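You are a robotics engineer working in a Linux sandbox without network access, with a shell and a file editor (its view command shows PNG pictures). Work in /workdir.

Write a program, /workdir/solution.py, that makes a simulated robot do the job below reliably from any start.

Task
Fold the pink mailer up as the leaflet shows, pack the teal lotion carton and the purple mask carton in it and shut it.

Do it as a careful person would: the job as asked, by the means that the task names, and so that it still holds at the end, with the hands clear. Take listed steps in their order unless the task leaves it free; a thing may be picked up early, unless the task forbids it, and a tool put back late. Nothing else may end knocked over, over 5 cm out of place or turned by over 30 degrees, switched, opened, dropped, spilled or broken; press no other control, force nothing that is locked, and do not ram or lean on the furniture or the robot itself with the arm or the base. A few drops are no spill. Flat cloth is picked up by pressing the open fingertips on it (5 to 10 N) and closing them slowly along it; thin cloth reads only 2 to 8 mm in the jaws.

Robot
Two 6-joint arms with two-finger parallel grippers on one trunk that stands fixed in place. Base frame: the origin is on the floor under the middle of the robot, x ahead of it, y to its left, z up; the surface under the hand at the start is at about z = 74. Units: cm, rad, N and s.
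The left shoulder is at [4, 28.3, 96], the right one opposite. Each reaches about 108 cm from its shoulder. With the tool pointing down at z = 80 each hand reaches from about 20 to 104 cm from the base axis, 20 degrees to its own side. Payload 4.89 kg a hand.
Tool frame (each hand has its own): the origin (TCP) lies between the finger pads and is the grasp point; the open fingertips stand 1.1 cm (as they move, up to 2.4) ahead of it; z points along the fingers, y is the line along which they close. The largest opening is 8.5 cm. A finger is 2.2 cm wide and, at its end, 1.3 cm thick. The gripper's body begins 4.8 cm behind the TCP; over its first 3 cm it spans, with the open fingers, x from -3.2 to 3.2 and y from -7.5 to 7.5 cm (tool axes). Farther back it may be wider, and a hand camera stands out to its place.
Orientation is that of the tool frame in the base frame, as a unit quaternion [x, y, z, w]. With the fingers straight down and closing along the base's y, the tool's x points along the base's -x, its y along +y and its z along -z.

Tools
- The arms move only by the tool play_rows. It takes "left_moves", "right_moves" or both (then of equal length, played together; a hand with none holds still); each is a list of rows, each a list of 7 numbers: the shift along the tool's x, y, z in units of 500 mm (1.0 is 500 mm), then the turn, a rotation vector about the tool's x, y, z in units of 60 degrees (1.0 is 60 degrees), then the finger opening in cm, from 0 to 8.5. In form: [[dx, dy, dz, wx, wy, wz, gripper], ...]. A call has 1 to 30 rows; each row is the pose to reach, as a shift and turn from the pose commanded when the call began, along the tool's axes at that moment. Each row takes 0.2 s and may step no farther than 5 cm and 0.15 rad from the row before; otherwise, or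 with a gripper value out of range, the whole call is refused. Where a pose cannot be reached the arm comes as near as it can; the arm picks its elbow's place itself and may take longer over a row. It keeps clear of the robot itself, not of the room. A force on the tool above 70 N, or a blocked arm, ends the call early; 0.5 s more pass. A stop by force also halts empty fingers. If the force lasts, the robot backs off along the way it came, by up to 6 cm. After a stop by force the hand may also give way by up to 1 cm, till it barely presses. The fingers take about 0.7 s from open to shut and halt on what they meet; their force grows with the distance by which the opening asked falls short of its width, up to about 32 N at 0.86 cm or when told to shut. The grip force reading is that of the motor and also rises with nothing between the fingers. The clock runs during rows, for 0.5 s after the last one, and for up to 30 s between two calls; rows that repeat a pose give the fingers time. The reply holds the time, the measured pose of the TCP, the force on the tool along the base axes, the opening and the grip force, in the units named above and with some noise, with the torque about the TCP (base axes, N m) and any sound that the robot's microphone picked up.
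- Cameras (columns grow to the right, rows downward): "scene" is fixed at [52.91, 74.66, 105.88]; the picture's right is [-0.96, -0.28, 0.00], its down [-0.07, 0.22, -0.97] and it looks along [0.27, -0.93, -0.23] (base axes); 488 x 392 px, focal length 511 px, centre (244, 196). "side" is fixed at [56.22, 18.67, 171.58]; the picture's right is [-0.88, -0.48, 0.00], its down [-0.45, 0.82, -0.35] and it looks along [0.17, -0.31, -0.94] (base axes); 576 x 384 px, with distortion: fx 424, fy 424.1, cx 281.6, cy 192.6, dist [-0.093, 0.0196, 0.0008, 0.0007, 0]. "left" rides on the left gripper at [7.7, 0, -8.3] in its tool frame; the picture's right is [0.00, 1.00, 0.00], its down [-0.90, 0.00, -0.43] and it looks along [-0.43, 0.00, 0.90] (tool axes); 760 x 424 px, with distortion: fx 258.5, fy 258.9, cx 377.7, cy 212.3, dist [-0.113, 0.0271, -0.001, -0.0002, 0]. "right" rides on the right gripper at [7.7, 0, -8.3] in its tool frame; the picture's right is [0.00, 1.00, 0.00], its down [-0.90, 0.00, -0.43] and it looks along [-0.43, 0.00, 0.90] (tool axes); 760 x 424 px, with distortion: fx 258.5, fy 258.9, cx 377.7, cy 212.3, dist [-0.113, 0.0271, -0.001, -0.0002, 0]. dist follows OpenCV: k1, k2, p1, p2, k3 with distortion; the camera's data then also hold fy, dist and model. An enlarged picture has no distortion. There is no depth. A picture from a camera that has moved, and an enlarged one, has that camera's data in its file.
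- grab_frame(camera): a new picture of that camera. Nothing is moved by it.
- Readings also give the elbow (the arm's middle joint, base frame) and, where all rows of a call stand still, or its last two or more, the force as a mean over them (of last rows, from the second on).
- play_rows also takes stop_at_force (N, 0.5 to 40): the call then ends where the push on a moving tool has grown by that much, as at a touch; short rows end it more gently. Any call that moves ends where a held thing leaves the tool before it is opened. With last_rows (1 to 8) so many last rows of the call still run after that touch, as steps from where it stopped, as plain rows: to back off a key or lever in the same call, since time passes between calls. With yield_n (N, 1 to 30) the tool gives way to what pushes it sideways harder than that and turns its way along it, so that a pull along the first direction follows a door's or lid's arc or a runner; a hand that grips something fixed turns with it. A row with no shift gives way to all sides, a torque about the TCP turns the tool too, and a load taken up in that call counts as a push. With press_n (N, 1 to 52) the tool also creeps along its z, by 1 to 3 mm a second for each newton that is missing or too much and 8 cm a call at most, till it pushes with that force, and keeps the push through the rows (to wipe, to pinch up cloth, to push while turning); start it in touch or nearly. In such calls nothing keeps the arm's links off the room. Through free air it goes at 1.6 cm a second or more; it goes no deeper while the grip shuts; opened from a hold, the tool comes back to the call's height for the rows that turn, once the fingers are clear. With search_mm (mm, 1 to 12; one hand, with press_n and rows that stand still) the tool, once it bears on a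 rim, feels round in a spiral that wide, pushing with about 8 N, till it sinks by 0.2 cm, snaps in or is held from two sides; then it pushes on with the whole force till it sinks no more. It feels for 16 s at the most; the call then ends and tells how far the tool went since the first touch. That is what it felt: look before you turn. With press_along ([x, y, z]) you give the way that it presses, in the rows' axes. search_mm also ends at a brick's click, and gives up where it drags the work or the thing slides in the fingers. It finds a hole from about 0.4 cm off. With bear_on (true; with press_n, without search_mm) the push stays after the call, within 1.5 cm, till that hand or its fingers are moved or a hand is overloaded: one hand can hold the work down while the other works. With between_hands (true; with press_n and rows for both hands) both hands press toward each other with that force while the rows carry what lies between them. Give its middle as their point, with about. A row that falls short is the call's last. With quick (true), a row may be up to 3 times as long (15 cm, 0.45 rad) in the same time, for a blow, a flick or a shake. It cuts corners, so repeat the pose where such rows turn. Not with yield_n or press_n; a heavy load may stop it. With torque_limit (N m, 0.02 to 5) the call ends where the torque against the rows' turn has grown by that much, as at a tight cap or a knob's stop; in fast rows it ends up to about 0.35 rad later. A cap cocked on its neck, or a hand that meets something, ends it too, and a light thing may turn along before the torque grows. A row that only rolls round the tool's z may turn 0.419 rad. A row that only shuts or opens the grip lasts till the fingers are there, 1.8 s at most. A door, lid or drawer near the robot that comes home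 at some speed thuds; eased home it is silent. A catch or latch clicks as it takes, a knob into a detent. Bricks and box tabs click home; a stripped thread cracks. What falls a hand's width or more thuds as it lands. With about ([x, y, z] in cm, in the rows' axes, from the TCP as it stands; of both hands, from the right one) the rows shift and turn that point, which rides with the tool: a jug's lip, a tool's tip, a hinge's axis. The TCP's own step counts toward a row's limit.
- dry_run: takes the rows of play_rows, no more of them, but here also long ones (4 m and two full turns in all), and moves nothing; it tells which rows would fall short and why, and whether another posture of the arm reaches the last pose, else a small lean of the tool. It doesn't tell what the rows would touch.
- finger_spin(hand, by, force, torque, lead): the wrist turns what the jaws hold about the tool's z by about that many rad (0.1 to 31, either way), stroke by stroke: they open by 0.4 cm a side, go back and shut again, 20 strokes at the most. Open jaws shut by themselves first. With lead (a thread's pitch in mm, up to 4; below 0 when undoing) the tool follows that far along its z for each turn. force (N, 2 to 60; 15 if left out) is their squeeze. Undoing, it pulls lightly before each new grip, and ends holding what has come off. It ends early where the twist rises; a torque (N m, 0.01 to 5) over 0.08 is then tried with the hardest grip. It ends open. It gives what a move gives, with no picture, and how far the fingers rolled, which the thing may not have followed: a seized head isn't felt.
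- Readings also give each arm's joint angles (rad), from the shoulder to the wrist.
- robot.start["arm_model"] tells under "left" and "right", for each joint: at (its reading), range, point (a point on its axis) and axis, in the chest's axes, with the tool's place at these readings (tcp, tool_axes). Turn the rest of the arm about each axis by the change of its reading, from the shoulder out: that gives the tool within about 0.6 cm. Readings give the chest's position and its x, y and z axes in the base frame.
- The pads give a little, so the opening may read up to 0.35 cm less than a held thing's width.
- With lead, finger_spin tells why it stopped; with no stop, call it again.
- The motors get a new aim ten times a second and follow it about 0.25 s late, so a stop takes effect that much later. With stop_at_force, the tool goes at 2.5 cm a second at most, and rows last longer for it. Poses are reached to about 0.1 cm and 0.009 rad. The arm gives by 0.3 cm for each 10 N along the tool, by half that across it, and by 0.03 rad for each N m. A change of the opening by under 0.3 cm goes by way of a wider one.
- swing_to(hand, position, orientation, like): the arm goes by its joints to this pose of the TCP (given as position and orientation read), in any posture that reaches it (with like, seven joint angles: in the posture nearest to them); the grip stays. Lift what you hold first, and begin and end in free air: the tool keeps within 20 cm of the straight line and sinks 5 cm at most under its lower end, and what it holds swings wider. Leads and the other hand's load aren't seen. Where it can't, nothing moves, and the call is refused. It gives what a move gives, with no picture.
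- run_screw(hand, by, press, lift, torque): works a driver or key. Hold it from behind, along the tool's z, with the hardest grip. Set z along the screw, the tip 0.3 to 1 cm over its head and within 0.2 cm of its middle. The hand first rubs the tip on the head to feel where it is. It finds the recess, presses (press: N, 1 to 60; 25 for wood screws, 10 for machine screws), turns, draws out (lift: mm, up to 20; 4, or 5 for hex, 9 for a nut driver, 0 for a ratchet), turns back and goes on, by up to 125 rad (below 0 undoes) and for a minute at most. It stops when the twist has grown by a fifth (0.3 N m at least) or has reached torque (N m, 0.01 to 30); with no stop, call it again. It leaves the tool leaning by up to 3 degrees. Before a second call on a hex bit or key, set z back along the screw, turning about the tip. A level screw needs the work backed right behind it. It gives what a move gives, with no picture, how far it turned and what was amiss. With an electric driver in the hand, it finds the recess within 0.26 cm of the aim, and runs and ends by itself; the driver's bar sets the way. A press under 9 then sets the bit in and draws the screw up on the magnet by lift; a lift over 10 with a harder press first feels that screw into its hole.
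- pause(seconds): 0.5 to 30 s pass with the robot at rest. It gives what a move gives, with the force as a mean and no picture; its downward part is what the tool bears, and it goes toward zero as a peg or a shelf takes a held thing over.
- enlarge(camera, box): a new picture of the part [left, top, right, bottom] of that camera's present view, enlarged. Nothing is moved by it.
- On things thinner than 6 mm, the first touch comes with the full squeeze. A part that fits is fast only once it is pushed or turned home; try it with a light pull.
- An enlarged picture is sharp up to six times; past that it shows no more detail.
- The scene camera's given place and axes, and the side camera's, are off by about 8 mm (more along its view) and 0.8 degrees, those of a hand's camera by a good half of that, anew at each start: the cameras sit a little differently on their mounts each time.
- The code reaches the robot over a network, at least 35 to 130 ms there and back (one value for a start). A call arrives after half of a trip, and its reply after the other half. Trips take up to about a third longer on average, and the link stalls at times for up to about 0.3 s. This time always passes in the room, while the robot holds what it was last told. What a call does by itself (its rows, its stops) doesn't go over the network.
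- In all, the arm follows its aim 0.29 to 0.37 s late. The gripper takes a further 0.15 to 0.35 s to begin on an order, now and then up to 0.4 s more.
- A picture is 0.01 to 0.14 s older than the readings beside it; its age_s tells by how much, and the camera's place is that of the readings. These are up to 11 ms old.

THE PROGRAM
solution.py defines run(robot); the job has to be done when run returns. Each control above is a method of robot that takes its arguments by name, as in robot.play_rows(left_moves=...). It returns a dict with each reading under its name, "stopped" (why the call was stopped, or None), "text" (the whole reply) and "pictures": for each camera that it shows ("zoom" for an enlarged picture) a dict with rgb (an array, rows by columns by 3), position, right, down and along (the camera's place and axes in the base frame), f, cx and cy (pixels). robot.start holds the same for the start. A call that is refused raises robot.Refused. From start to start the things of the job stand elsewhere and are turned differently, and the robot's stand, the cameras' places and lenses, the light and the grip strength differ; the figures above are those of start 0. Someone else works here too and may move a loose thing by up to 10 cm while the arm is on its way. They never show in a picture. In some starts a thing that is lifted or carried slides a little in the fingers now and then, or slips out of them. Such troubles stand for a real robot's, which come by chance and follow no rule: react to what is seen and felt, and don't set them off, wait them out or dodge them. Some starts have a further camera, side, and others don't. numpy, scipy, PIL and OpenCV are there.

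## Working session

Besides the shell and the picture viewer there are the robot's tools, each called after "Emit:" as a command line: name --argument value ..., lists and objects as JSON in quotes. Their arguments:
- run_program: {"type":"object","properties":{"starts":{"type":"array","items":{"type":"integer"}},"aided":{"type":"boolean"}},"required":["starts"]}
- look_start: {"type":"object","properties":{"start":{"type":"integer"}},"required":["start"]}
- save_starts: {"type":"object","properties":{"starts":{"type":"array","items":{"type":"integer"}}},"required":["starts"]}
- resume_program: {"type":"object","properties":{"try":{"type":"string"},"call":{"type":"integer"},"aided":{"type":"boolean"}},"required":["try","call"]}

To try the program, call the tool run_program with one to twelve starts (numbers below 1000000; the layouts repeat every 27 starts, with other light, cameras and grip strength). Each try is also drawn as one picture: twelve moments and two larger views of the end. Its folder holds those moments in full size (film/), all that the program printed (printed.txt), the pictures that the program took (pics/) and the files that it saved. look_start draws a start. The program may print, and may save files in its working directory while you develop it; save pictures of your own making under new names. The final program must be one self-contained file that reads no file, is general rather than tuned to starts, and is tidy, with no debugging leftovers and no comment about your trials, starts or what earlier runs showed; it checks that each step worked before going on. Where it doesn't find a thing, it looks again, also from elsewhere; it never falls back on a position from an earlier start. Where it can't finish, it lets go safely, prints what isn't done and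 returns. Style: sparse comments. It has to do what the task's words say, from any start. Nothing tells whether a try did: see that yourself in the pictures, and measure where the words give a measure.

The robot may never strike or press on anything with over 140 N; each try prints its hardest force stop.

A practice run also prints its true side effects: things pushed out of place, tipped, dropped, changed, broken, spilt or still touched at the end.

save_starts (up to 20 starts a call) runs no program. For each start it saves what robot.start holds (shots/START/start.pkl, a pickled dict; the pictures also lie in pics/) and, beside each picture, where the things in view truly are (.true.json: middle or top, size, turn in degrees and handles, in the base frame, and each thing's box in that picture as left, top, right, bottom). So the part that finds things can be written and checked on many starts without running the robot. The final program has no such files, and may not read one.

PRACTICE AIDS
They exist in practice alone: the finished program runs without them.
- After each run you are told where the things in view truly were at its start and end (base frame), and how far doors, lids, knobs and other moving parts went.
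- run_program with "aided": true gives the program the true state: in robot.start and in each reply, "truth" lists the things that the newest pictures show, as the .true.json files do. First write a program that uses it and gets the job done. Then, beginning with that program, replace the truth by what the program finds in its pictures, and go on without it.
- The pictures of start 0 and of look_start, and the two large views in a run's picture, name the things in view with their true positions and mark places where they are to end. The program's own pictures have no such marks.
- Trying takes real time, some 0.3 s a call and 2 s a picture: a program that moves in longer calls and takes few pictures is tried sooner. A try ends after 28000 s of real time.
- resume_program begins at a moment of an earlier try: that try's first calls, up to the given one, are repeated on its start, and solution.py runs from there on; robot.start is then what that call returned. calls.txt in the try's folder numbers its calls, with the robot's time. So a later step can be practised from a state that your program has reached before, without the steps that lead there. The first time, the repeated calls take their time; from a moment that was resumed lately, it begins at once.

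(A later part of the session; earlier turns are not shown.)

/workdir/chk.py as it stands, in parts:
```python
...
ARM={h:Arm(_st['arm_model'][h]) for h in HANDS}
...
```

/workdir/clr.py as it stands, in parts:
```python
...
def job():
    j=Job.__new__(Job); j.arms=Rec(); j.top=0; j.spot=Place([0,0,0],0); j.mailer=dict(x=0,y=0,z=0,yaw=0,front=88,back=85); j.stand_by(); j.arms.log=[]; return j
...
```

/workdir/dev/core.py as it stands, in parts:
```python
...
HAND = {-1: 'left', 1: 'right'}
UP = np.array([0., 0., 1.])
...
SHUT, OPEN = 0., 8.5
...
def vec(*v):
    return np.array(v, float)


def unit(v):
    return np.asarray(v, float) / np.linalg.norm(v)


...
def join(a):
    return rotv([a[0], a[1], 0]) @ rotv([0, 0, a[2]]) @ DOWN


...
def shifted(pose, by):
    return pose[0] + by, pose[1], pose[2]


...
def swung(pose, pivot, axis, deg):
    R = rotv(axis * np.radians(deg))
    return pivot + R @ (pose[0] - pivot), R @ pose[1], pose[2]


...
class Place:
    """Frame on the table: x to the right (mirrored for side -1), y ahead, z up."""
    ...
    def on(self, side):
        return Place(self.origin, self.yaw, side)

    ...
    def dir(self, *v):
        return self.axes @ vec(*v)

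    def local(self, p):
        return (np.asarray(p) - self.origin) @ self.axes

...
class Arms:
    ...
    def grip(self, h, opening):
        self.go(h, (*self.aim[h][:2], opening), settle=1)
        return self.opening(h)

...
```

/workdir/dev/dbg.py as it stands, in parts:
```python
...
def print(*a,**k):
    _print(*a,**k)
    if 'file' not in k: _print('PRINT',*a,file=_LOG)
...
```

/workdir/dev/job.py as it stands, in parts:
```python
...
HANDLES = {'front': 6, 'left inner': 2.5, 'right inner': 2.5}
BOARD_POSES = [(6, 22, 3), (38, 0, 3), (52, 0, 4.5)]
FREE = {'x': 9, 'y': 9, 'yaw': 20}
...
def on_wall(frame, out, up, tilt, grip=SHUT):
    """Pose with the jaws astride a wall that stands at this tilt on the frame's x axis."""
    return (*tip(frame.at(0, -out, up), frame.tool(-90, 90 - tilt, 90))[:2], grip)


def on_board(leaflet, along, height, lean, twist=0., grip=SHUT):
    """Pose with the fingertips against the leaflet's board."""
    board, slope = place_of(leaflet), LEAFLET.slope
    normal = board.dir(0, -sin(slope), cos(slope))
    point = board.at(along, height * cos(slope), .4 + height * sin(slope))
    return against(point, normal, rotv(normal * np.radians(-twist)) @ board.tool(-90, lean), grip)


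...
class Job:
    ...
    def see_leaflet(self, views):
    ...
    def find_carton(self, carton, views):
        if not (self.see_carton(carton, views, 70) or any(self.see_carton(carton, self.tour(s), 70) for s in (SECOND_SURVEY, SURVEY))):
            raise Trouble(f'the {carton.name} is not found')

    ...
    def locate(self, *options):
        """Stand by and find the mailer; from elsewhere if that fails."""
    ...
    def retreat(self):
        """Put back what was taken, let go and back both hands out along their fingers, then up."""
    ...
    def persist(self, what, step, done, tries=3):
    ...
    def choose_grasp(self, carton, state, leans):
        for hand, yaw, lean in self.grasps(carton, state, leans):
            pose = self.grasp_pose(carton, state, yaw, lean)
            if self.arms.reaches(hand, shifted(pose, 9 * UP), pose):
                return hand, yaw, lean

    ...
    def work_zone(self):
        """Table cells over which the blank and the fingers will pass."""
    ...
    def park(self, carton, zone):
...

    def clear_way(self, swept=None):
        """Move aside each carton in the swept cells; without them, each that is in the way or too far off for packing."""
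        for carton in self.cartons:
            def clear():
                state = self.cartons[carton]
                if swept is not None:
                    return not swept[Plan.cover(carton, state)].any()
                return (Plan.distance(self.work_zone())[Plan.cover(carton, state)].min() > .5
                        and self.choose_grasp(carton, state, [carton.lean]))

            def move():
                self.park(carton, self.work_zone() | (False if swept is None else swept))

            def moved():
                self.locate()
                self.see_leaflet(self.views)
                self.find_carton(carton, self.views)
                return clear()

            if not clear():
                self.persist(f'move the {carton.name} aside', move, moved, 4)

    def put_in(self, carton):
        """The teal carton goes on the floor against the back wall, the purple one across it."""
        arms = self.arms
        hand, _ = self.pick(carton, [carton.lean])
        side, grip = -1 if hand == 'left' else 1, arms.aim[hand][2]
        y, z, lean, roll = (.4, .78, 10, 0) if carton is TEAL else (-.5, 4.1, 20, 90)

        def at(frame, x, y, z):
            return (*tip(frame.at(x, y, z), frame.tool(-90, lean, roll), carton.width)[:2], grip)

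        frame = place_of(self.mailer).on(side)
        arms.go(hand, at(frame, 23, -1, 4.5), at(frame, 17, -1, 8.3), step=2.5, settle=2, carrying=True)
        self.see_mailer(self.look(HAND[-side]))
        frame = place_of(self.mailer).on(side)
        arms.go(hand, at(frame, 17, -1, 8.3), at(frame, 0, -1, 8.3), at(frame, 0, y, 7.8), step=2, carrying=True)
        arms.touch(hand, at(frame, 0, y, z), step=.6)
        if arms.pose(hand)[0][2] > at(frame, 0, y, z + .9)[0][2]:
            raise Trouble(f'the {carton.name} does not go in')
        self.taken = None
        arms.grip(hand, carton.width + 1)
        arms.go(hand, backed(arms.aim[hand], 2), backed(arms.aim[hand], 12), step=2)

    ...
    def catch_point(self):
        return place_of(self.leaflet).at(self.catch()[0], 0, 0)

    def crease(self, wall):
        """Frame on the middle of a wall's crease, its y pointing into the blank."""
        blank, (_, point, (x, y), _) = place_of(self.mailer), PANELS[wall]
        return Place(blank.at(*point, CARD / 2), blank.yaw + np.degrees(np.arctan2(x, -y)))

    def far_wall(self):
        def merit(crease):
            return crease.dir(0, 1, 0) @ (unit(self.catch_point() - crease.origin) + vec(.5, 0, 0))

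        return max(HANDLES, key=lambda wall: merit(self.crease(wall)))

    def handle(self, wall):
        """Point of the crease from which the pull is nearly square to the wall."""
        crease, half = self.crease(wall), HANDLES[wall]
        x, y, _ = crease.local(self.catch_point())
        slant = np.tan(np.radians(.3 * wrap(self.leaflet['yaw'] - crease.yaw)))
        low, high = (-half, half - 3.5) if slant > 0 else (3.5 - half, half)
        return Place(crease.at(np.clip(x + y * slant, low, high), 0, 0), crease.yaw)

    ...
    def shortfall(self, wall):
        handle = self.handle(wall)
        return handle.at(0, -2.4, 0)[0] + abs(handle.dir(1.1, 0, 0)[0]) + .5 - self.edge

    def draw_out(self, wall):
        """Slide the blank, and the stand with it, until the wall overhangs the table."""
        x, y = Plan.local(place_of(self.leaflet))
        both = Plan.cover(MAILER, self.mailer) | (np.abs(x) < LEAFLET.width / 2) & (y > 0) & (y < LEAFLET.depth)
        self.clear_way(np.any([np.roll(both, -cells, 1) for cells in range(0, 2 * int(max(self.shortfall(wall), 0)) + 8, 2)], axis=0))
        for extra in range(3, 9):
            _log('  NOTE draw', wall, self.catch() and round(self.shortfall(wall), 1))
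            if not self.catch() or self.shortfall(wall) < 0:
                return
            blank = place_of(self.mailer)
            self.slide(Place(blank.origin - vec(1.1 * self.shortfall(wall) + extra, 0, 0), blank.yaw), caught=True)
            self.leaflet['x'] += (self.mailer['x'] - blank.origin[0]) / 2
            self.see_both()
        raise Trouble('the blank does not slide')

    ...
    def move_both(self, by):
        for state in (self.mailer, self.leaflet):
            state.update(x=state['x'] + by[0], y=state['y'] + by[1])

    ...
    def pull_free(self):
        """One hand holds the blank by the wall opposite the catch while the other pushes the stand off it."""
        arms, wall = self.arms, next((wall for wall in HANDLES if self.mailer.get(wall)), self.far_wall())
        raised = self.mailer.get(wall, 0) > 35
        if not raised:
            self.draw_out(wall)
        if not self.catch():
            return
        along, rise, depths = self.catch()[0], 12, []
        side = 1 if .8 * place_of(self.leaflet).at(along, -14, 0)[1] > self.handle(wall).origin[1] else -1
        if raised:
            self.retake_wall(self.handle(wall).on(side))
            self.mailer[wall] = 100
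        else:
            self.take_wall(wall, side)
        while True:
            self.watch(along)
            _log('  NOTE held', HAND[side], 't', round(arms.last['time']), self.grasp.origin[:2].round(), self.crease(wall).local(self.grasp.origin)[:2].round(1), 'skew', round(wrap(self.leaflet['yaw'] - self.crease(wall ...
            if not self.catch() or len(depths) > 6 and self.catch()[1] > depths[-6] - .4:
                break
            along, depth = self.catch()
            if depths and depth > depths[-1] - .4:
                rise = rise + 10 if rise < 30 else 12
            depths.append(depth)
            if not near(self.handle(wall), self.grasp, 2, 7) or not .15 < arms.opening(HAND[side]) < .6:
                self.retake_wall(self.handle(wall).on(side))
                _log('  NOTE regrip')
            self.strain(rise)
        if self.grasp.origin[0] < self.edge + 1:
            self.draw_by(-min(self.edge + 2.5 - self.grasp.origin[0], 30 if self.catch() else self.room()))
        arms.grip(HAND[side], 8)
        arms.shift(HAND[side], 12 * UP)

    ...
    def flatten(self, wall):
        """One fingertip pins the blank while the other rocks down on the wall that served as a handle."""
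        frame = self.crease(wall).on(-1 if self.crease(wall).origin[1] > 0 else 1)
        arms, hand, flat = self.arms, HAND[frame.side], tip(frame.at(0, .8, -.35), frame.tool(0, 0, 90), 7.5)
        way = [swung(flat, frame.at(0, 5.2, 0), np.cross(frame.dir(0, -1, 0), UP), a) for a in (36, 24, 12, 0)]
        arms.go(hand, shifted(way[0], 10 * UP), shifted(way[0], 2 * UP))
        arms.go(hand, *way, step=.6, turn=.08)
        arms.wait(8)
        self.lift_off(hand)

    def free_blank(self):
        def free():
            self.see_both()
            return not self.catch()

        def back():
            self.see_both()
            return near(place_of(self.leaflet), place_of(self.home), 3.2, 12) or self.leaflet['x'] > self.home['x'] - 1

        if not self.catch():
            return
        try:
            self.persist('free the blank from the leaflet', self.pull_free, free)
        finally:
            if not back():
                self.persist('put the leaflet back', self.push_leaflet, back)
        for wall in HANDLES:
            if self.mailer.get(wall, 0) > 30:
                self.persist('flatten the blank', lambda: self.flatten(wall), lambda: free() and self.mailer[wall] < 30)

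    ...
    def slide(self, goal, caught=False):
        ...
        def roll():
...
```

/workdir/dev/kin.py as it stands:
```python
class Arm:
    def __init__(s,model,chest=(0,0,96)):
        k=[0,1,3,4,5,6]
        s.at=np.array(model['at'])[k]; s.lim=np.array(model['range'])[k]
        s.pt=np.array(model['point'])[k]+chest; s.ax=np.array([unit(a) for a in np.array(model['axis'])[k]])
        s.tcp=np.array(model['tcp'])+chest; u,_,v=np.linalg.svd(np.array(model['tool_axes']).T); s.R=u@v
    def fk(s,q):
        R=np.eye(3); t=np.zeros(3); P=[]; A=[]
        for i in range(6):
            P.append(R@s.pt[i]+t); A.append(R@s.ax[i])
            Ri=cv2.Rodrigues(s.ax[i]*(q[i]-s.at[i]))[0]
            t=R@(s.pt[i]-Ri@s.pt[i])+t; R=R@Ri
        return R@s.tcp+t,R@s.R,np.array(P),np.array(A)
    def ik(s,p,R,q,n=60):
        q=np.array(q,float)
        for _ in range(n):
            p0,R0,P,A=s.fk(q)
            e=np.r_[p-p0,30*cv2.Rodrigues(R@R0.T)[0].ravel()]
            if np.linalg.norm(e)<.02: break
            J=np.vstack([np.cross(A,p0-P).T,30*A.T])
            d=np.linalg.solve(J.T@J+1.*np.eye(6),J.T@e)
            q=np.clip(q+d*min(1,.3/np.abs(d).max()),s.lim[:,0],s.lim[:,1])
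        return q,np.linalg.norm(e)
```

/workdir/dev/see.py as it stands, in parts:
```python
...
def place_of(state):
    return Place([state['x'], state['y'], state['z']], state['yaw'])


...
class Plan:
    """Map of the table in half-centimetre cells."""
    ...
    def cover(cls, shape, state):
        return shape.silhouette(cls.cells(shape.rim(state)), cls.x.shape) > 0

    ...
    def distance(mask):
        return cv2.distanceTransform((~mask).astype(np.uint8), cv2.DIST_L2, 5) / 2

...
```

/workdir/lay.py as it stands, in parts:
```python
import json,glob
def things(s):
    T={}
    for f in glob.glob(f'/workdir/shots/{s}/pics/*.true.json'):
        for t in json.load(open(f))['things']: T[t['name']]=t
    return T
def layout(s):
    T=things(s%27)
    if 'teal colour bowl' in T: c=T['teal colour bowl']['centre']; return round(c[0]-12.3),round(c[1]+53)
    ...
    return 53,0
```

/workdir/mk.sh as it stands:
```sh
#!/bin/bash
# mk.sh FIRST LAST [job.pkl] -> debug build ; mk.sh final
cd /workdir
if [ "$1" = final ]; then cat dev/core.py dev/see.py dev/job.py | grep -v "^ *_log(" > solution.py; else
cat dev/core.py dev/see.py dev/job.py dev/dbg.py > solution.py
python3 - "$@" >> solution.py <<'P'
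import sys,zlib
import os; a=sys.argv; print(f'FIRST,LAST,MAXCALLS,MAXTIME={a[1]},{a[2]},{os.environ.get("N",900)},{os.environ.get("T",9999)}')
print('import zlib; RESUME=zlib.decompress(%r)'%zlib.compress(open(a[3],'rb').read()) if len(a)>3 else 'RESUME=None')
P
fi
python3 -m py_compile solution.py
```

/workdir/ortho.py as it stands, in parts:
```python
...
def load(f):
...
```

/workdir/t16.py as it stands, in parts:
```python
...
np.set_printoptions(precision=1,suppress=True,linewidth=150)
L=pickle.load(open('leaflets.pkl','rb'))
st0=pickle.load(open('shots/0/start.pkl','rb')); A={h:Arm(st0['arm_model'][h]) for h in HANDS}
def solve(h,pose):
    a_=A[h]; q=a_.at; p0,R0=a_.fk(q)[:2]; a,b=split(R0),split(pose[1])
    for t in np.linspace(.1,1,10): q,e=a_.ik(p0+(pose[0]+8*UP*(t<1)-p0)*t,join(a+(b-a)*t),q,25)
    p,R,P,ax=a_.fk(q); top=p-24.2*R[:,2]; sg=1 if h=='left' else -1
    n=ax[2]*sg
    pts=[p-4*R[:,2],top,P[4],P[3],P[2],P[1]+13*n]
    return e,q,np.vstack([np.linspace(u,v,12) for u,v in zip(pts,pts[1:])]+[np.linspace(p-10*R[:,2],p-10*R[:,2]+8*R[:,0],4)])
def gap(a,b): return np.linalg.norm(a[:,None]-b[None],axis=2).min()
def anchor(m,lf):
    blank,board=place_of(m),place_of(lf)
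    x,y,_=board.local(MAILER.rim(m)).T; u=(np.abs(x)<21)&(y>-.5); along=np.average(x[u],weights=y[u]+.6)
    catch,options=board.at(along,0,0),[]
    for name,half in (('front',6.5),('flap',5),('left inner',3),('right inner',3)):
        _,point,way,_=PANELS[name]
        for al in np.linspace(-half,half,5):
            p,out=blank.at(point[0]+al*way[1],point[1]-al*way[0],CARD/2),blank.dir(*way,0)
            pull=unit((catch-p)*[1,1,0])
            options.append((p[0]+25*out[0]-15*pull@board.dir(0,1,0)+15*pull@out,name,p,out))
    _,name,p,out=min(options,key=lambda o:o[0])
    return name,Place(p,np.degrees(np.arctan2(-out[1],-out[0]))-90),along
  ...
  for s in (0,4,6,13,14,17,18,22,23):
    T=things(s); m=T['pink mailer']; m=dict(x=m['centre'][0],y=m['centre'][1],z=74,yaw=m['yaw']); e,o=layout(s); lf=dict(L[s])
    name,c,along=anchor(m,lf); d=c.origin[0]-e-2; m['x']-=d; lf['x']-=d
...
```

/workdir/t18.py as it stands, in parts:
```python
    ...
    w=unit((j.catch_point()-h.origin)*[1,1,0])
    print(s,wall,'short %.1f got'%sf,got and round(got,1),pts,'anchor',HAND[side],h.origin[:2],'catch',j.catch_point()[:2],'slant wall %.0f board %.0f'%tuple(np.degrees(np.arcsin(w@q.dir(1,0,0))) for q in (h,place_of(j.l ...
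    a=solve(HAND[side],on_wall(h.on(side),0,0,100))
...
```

```bash
cd /workdir && python3 - <<'E'
s=open('dev/job.py').read()
def sub(a,b,n=1):
    global s
    assert s.count(a)>=1,a
    s=s.replace(a,b,n)
a=s.index("    def clear_way(self"); b=s.index("    def put_in(self")
s=s[:a]+'''    def set_aside(self, carton, zone):
        try:
            self.park(carton, zone)
        except Trouble as trouble:
            print(f'move the {carton.name} aside: {trouble}')
            self.retreat()
        self.locate()
        self.see_leaflet(self.views)
        self.find_carton(carton, self.views)

    def clear_way(self):
        """Move aside each carton that is in the way or too far off for packing."""
        for carton in self.cartons:
            def clear():
                state = self.cartons[carton]
                return (Plan.distance(self.work_zone())[Plan.cover(carton, state)].min() > .5
                        and self.choose_grasp(carton, state, [carton.lean]))

            if not clear():
                self.persist(f'move the {carton.name} aside', lambda: self.set_aside(carton, self.work_zone()), clear, 4)

'''+s[b:]
a=s.index("        self.clear_way(np.any("); b=s.index("        for extra in range(3, 9):")
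s=s[:a]+'''        swept = np.any([np.roll(both, -cells, 1) for cells in range(0, 2 * int(max(self.shortfall(wall), 0)) + 8, 2)], axis=0)
        for carton, state in list(self.cartons.items()):
            if swept[Plan.cover(carton, state)].any():
                self.set_aside(carton, Plan.distance(swept) < 3)
'''+s[b:]
sub('''        frame = self.crease(wall).on(-1 if self.crease(wall).origin[1] > 0 else 1)
''','''        blank, overhang = place_of(self.mailer), self.edge - self.crease(wall).origin[0]
        if overhang > 1:
            return self.slide(Place(blank.origin + vec(overhang + 3, 0, 0), blank.yaw))
        frame = self.crease(wall).on(-1 if self.crease(wall).origin[1] > 0 else 1)
''')
sub("lambda: free() and self.mailer[wall] < 30)","lambda: free() and self.mailer[wall] < 30, 4)")
open('dev/job.py','w').write(s)
E
grep -n "clear_way\|free_blank" dev/job.py; cat > t20.py <<'E'
__name__='x'; exec(open('clr.py').read())
from lay import things,layout
import pickle; L=pickle.load(open('leaflets.pkl','rb'))
A=ARM; _s=open('t16.py').read(); exec(_s[_s.index('def solve'):_s.index('def anchor')])
for s in (0,4,6,13,14,17,18,22,23):
    T=things(s); m=T['pink mailer']; j=job(); j.top=74; j.edge=layout(s)[0]
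    j.mailer=dict(x=m['centre'][0],y=m['centre'][1],z=74,yaw=m['yaw']); j.leaflet=dict(L[s]); j.home=dict(L[s]); j.leaflet['z']=j.home['z']=74
    wall=j.far_wall(); along=j.catch()[0]
    j.move_both(vec(j.edge+1.5-j.handle(wall).origin[0],0,0)); h=j.handle(wall)
    side=1 if .8*place_of(j.leaflet).at(along,-14,0)[1]>h.origin[1] else -1
    catch=j.catch_point(); way=unit((catch-h.origin)*[1,1,0]); ahead=place_of(j.leaflet).dir(0,1,0)
    axis,slant=np.cross(UP,way),np.degrees(np.arcsin(np.cross(way,ahead)[2])); middle=np.clip(slant-np.clip(slant,-12,12),-6,6)
    print(s,wall,HAND[side],h.origin[:2].round(),'x',j.crease(wall).local(h.origin)[0].round(1),'catch',catch[:2].round(),'wall %.0f board %.0f'%(np.degrees(np.arcsin(way@h.dir(1,0,0))),slant),end=' | ')
    level=on_wall(h.on(side),0,0,100)
    for lean,tw,ht in BOARD_POSES:
        p=on_board(j.leaflet,np.clip(along,-15.5,15.5),ht,lean,-tw*side,OPEN); b=solve(HAND[-side],p); c=solve(HAND[-side],shifted(p,vec(5,0,0)))
        g=[]
        for sw in (middle-8,middle+8):
            a=solve(HAND[side],swung(swung(swung(level,h.origin,axis,-6),catch,axis,12),catch,UP,sw)); g.append('%.0f'%gap(a[2],b[2])+'?'*int(a[0]>.1))
        print('/'.join(g)+('!' if c[0]>.1 else ''),end=' ')
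    print()
E
N=600 T=420 ./mk.sh 0 2 && python3 t20.py
```

```text
293:    def clear_way(self):
580:    def free_blank(self):
656:                self.free_blank()
657:            self.clear_way()
660:        self.free_blank()
0 front right [60. -9.] x 0.1 catch [86.  2.] wall 9 board -21 | 16/18 6/11 5/10 
4 left inner left [55.  5.] x -1.0 catch [87. -8.] wall -4 board 23 | 25/20 16/11 16/10 
6 front left [54. -3.] x -3.1 catch [84. -3.] wall -5 board 11 | 18/14 10/4 10/4 
13 front left [54.  4.] x -1.3 catch [78. -7.] wall -11 board 26 | 15/13 8/4 8/4 
14 right inner left [64. 23.] x -1.0 catch [97. 12.] wall -1 board 10 | 27/22! 16/11! 13/8! 
17 front right [59. 13.] x 0.9 catch [85. 14.] wall 7 board -15 | 9/13 1/6 1/7 
18 left inner left [54. -9.] x -1.0 catch [ 89. -17.] wall -5 board 15 | 23/19 14/10 14/10 
22 front right [55.  0.] x -0.8 catch [80.  6.] wall 9 board -21 | 12/16 4/9 3/8 
23 front left [54. 24.] x 0.1 catch [79.  9.] wall -14 board 33 | 20/18 14/10 13/9 
```

```bash
cd /workdir && python3 - <<'E'
s=open('t20.py').read()
a=s.index("    for lean,tw,ht in BOARD_POSES:")
s=s[:a].replace("(0,4,6,13,14,17,18,22,23)","(6,13,17,22)")+'''    for lean,tw,ht in ((6,22,3),(0,22,3),(-8,22,3),(0,28,3.6)):
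        p=on_board(j.leaflet,np.clip(along,-15.5,15.5),ht,lean,-tw*side,OPEN); b=solve(HAND[-side],p); c=solve(HAND[-side],shifted(p,vec(5,0,0)))
        g=[]
        for r in (0,12,22,32):
            g.append(min(gap(solve(HAND[side],swung(swung(swung(level,h.origin,axis,-r/2),catch,axis,r),catch,UP,sw))[2],b[2]) for sw in (middle-8,middle+8)))
        print('/'.join('%.0f'%x for x in g)+('!' if c[0]>.1 else ''),end=' ')
    print()
'''
open('t21.py','w').write(s)
E
python3 t21.py; sed -n '/def gap/,/^$/p' t16.py | head -12
```

```text
6 front left [54. -3.] x -3.1 catch [84. -3.] wall -5 board 11 | 16/14/13/11 18/16/14/13 21/19/17/15! 19/17/16/14 
13 front left [54.  4.] x -1.3 catch [78. -7.] wall -11 board 26 | 15/13/12/11 16/15/13/12 17/16/15/14 16/15/14/13 
17 front right [59. 13.] x 0.9 catch [85. 14.] wall 7 board -15 | 11/9/8/7 13/11/10/8 16/14/12/9 14/12/11/10 
22 front right [55.  0.] x -0.8 catch [80.  6.] wall 9 board -21 | 14/12/11/10 16/14/12/11 18/16/15/13 17/15/14/13 
def gap(a,b): return np.linalg.norm(a[:,None]-b[None],axis=2).min()
def anchor(m,lf):
    blank,board=place_of(m),place_of(lf)
    x,y,_=board.local(MAILER.rim(m)).T; u=(np.abs(x)<21)&(y>-.5); along=np.average(x[u],weights=y[u]+.6)
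    catch,options=board.at(along,0,0),[]
    for name,half in (('front',6.5),('flap',5),('left inner',3),('right inner',3)):
        _,point,way,_=PANELS[name]
        for al in np.linspace(-half,half,5):
            p,out=blank.at(point[0]+al*way[1],point[1]-al*way[0],CARD/2),blank.dir(*way,0)
            pull=unit((catch-p)*[1,1,0])
            options.append((p[0]+25*out[0]-15*pull@board.dir(0,1,0)+15*pull@out,name,p,out))
    _,name,p,out=min(options,key=lambda o:o[0])
```

```bash
cd /workdir && python3 - <<'E'
s=open('dev/job.py').read()
s=s.replace("BOARD_POSES = [(6, 22, 3),","BOARD_POSES = [(0, 23, 3.1),")
s=s.replace("""        along, rise, depths = self.catch()[0], 12, []
""","""        along, depth = self.catch()
        rise, depths = 12 if depth < 6 else 2, []
""")
s=s.replace("""            if depths and depth > depths[-1] - .4:
                rise = rise + 10 if rise < 30 else 12
""","""            if depths and depth > depths[-1] - .4:
                rise = rise + 10 if rise < 30 else 12
            elif depth < 6:
                rise = max(rise, 12)
""")
open('dev/job.py','w').write(s)
E
N=420 T=430 ./mk.sh 0 1 && cat t19.py | head -30 | cut -c1-160 && timeout 500 python3 t19.py 2>&1 | tail -12 | cut -c1-200
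```

```text
__name__='x'; exec(open('mock.py').read())
L=pickle.load(open('leaflets.pkl','rb'))
_log=lambda *a:None; _snap=lambda *a:''
class M(Mock):
    def play_rows(s,**k):
        r=super().play_rows(**k); r['time']=s.t; return r
for s in (0,14,18):
    T=things(s); m=T['pink mailer']; r=M(s); j=Job(r); j.edge=layout(s)[0]
    j.mailer=dict(x=m['centre'][0],y=m['centre'][1],z=74,yaw=m['yaw']); j.leaflet=dict(L[s],z=74); j.home=dict(j.leaflet)
    j.spot=Place([j.edge+7.6,0,74],-90); j.reversed=Place([72.5,0,74],90); j.clutter=Plan.x<0
    j.cartons={c:dict(x=T[c.name]['centre'][0],y=T[c.name]['centre'][1],z=74,yaw=T[c.name]['yaw']) for c in (TEAL,PURPLE)}
    Job.see_mailer=lambda j,v,o=({},),radius=0,good=0: j.mailer.update(o[-1] if j.mailer.get('_f') else o[0]) or True
    Job.see_carton=lambda *a: True; Job.look=lambda j,*h:[None]; Job.see_leaflet=lambda *a:True
    fl=Job.flatten
    j.flatten=lambda w:(fl(j,w),j.mailer.update(_f=1))
    j.free_blank(); print(s,r.t,j.mailer,j.leaflet)
0 40.0 {'x': 58.937341350931575, 'y': -6.1, 'z': 74.0, 'yaw': np.float64(-59.0)} {'x': np.float64(97.4022500794363), 'y': -0.30805117944395133, 'z': 74, 'yaw': -88.92422132796655}
Traceback (most recent call last):
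  File "/workdir/t19.py", line 16, in <module>
    j.free_blank(); print(s,r.t,j.mailer,j.leaflet)
    ~~~~~~~~~~~~^^
  File "<string>", line 595, in free_blank
  File "<string>", line 205, in persist
x.Defeat: could not free the blank from the leaflet
```

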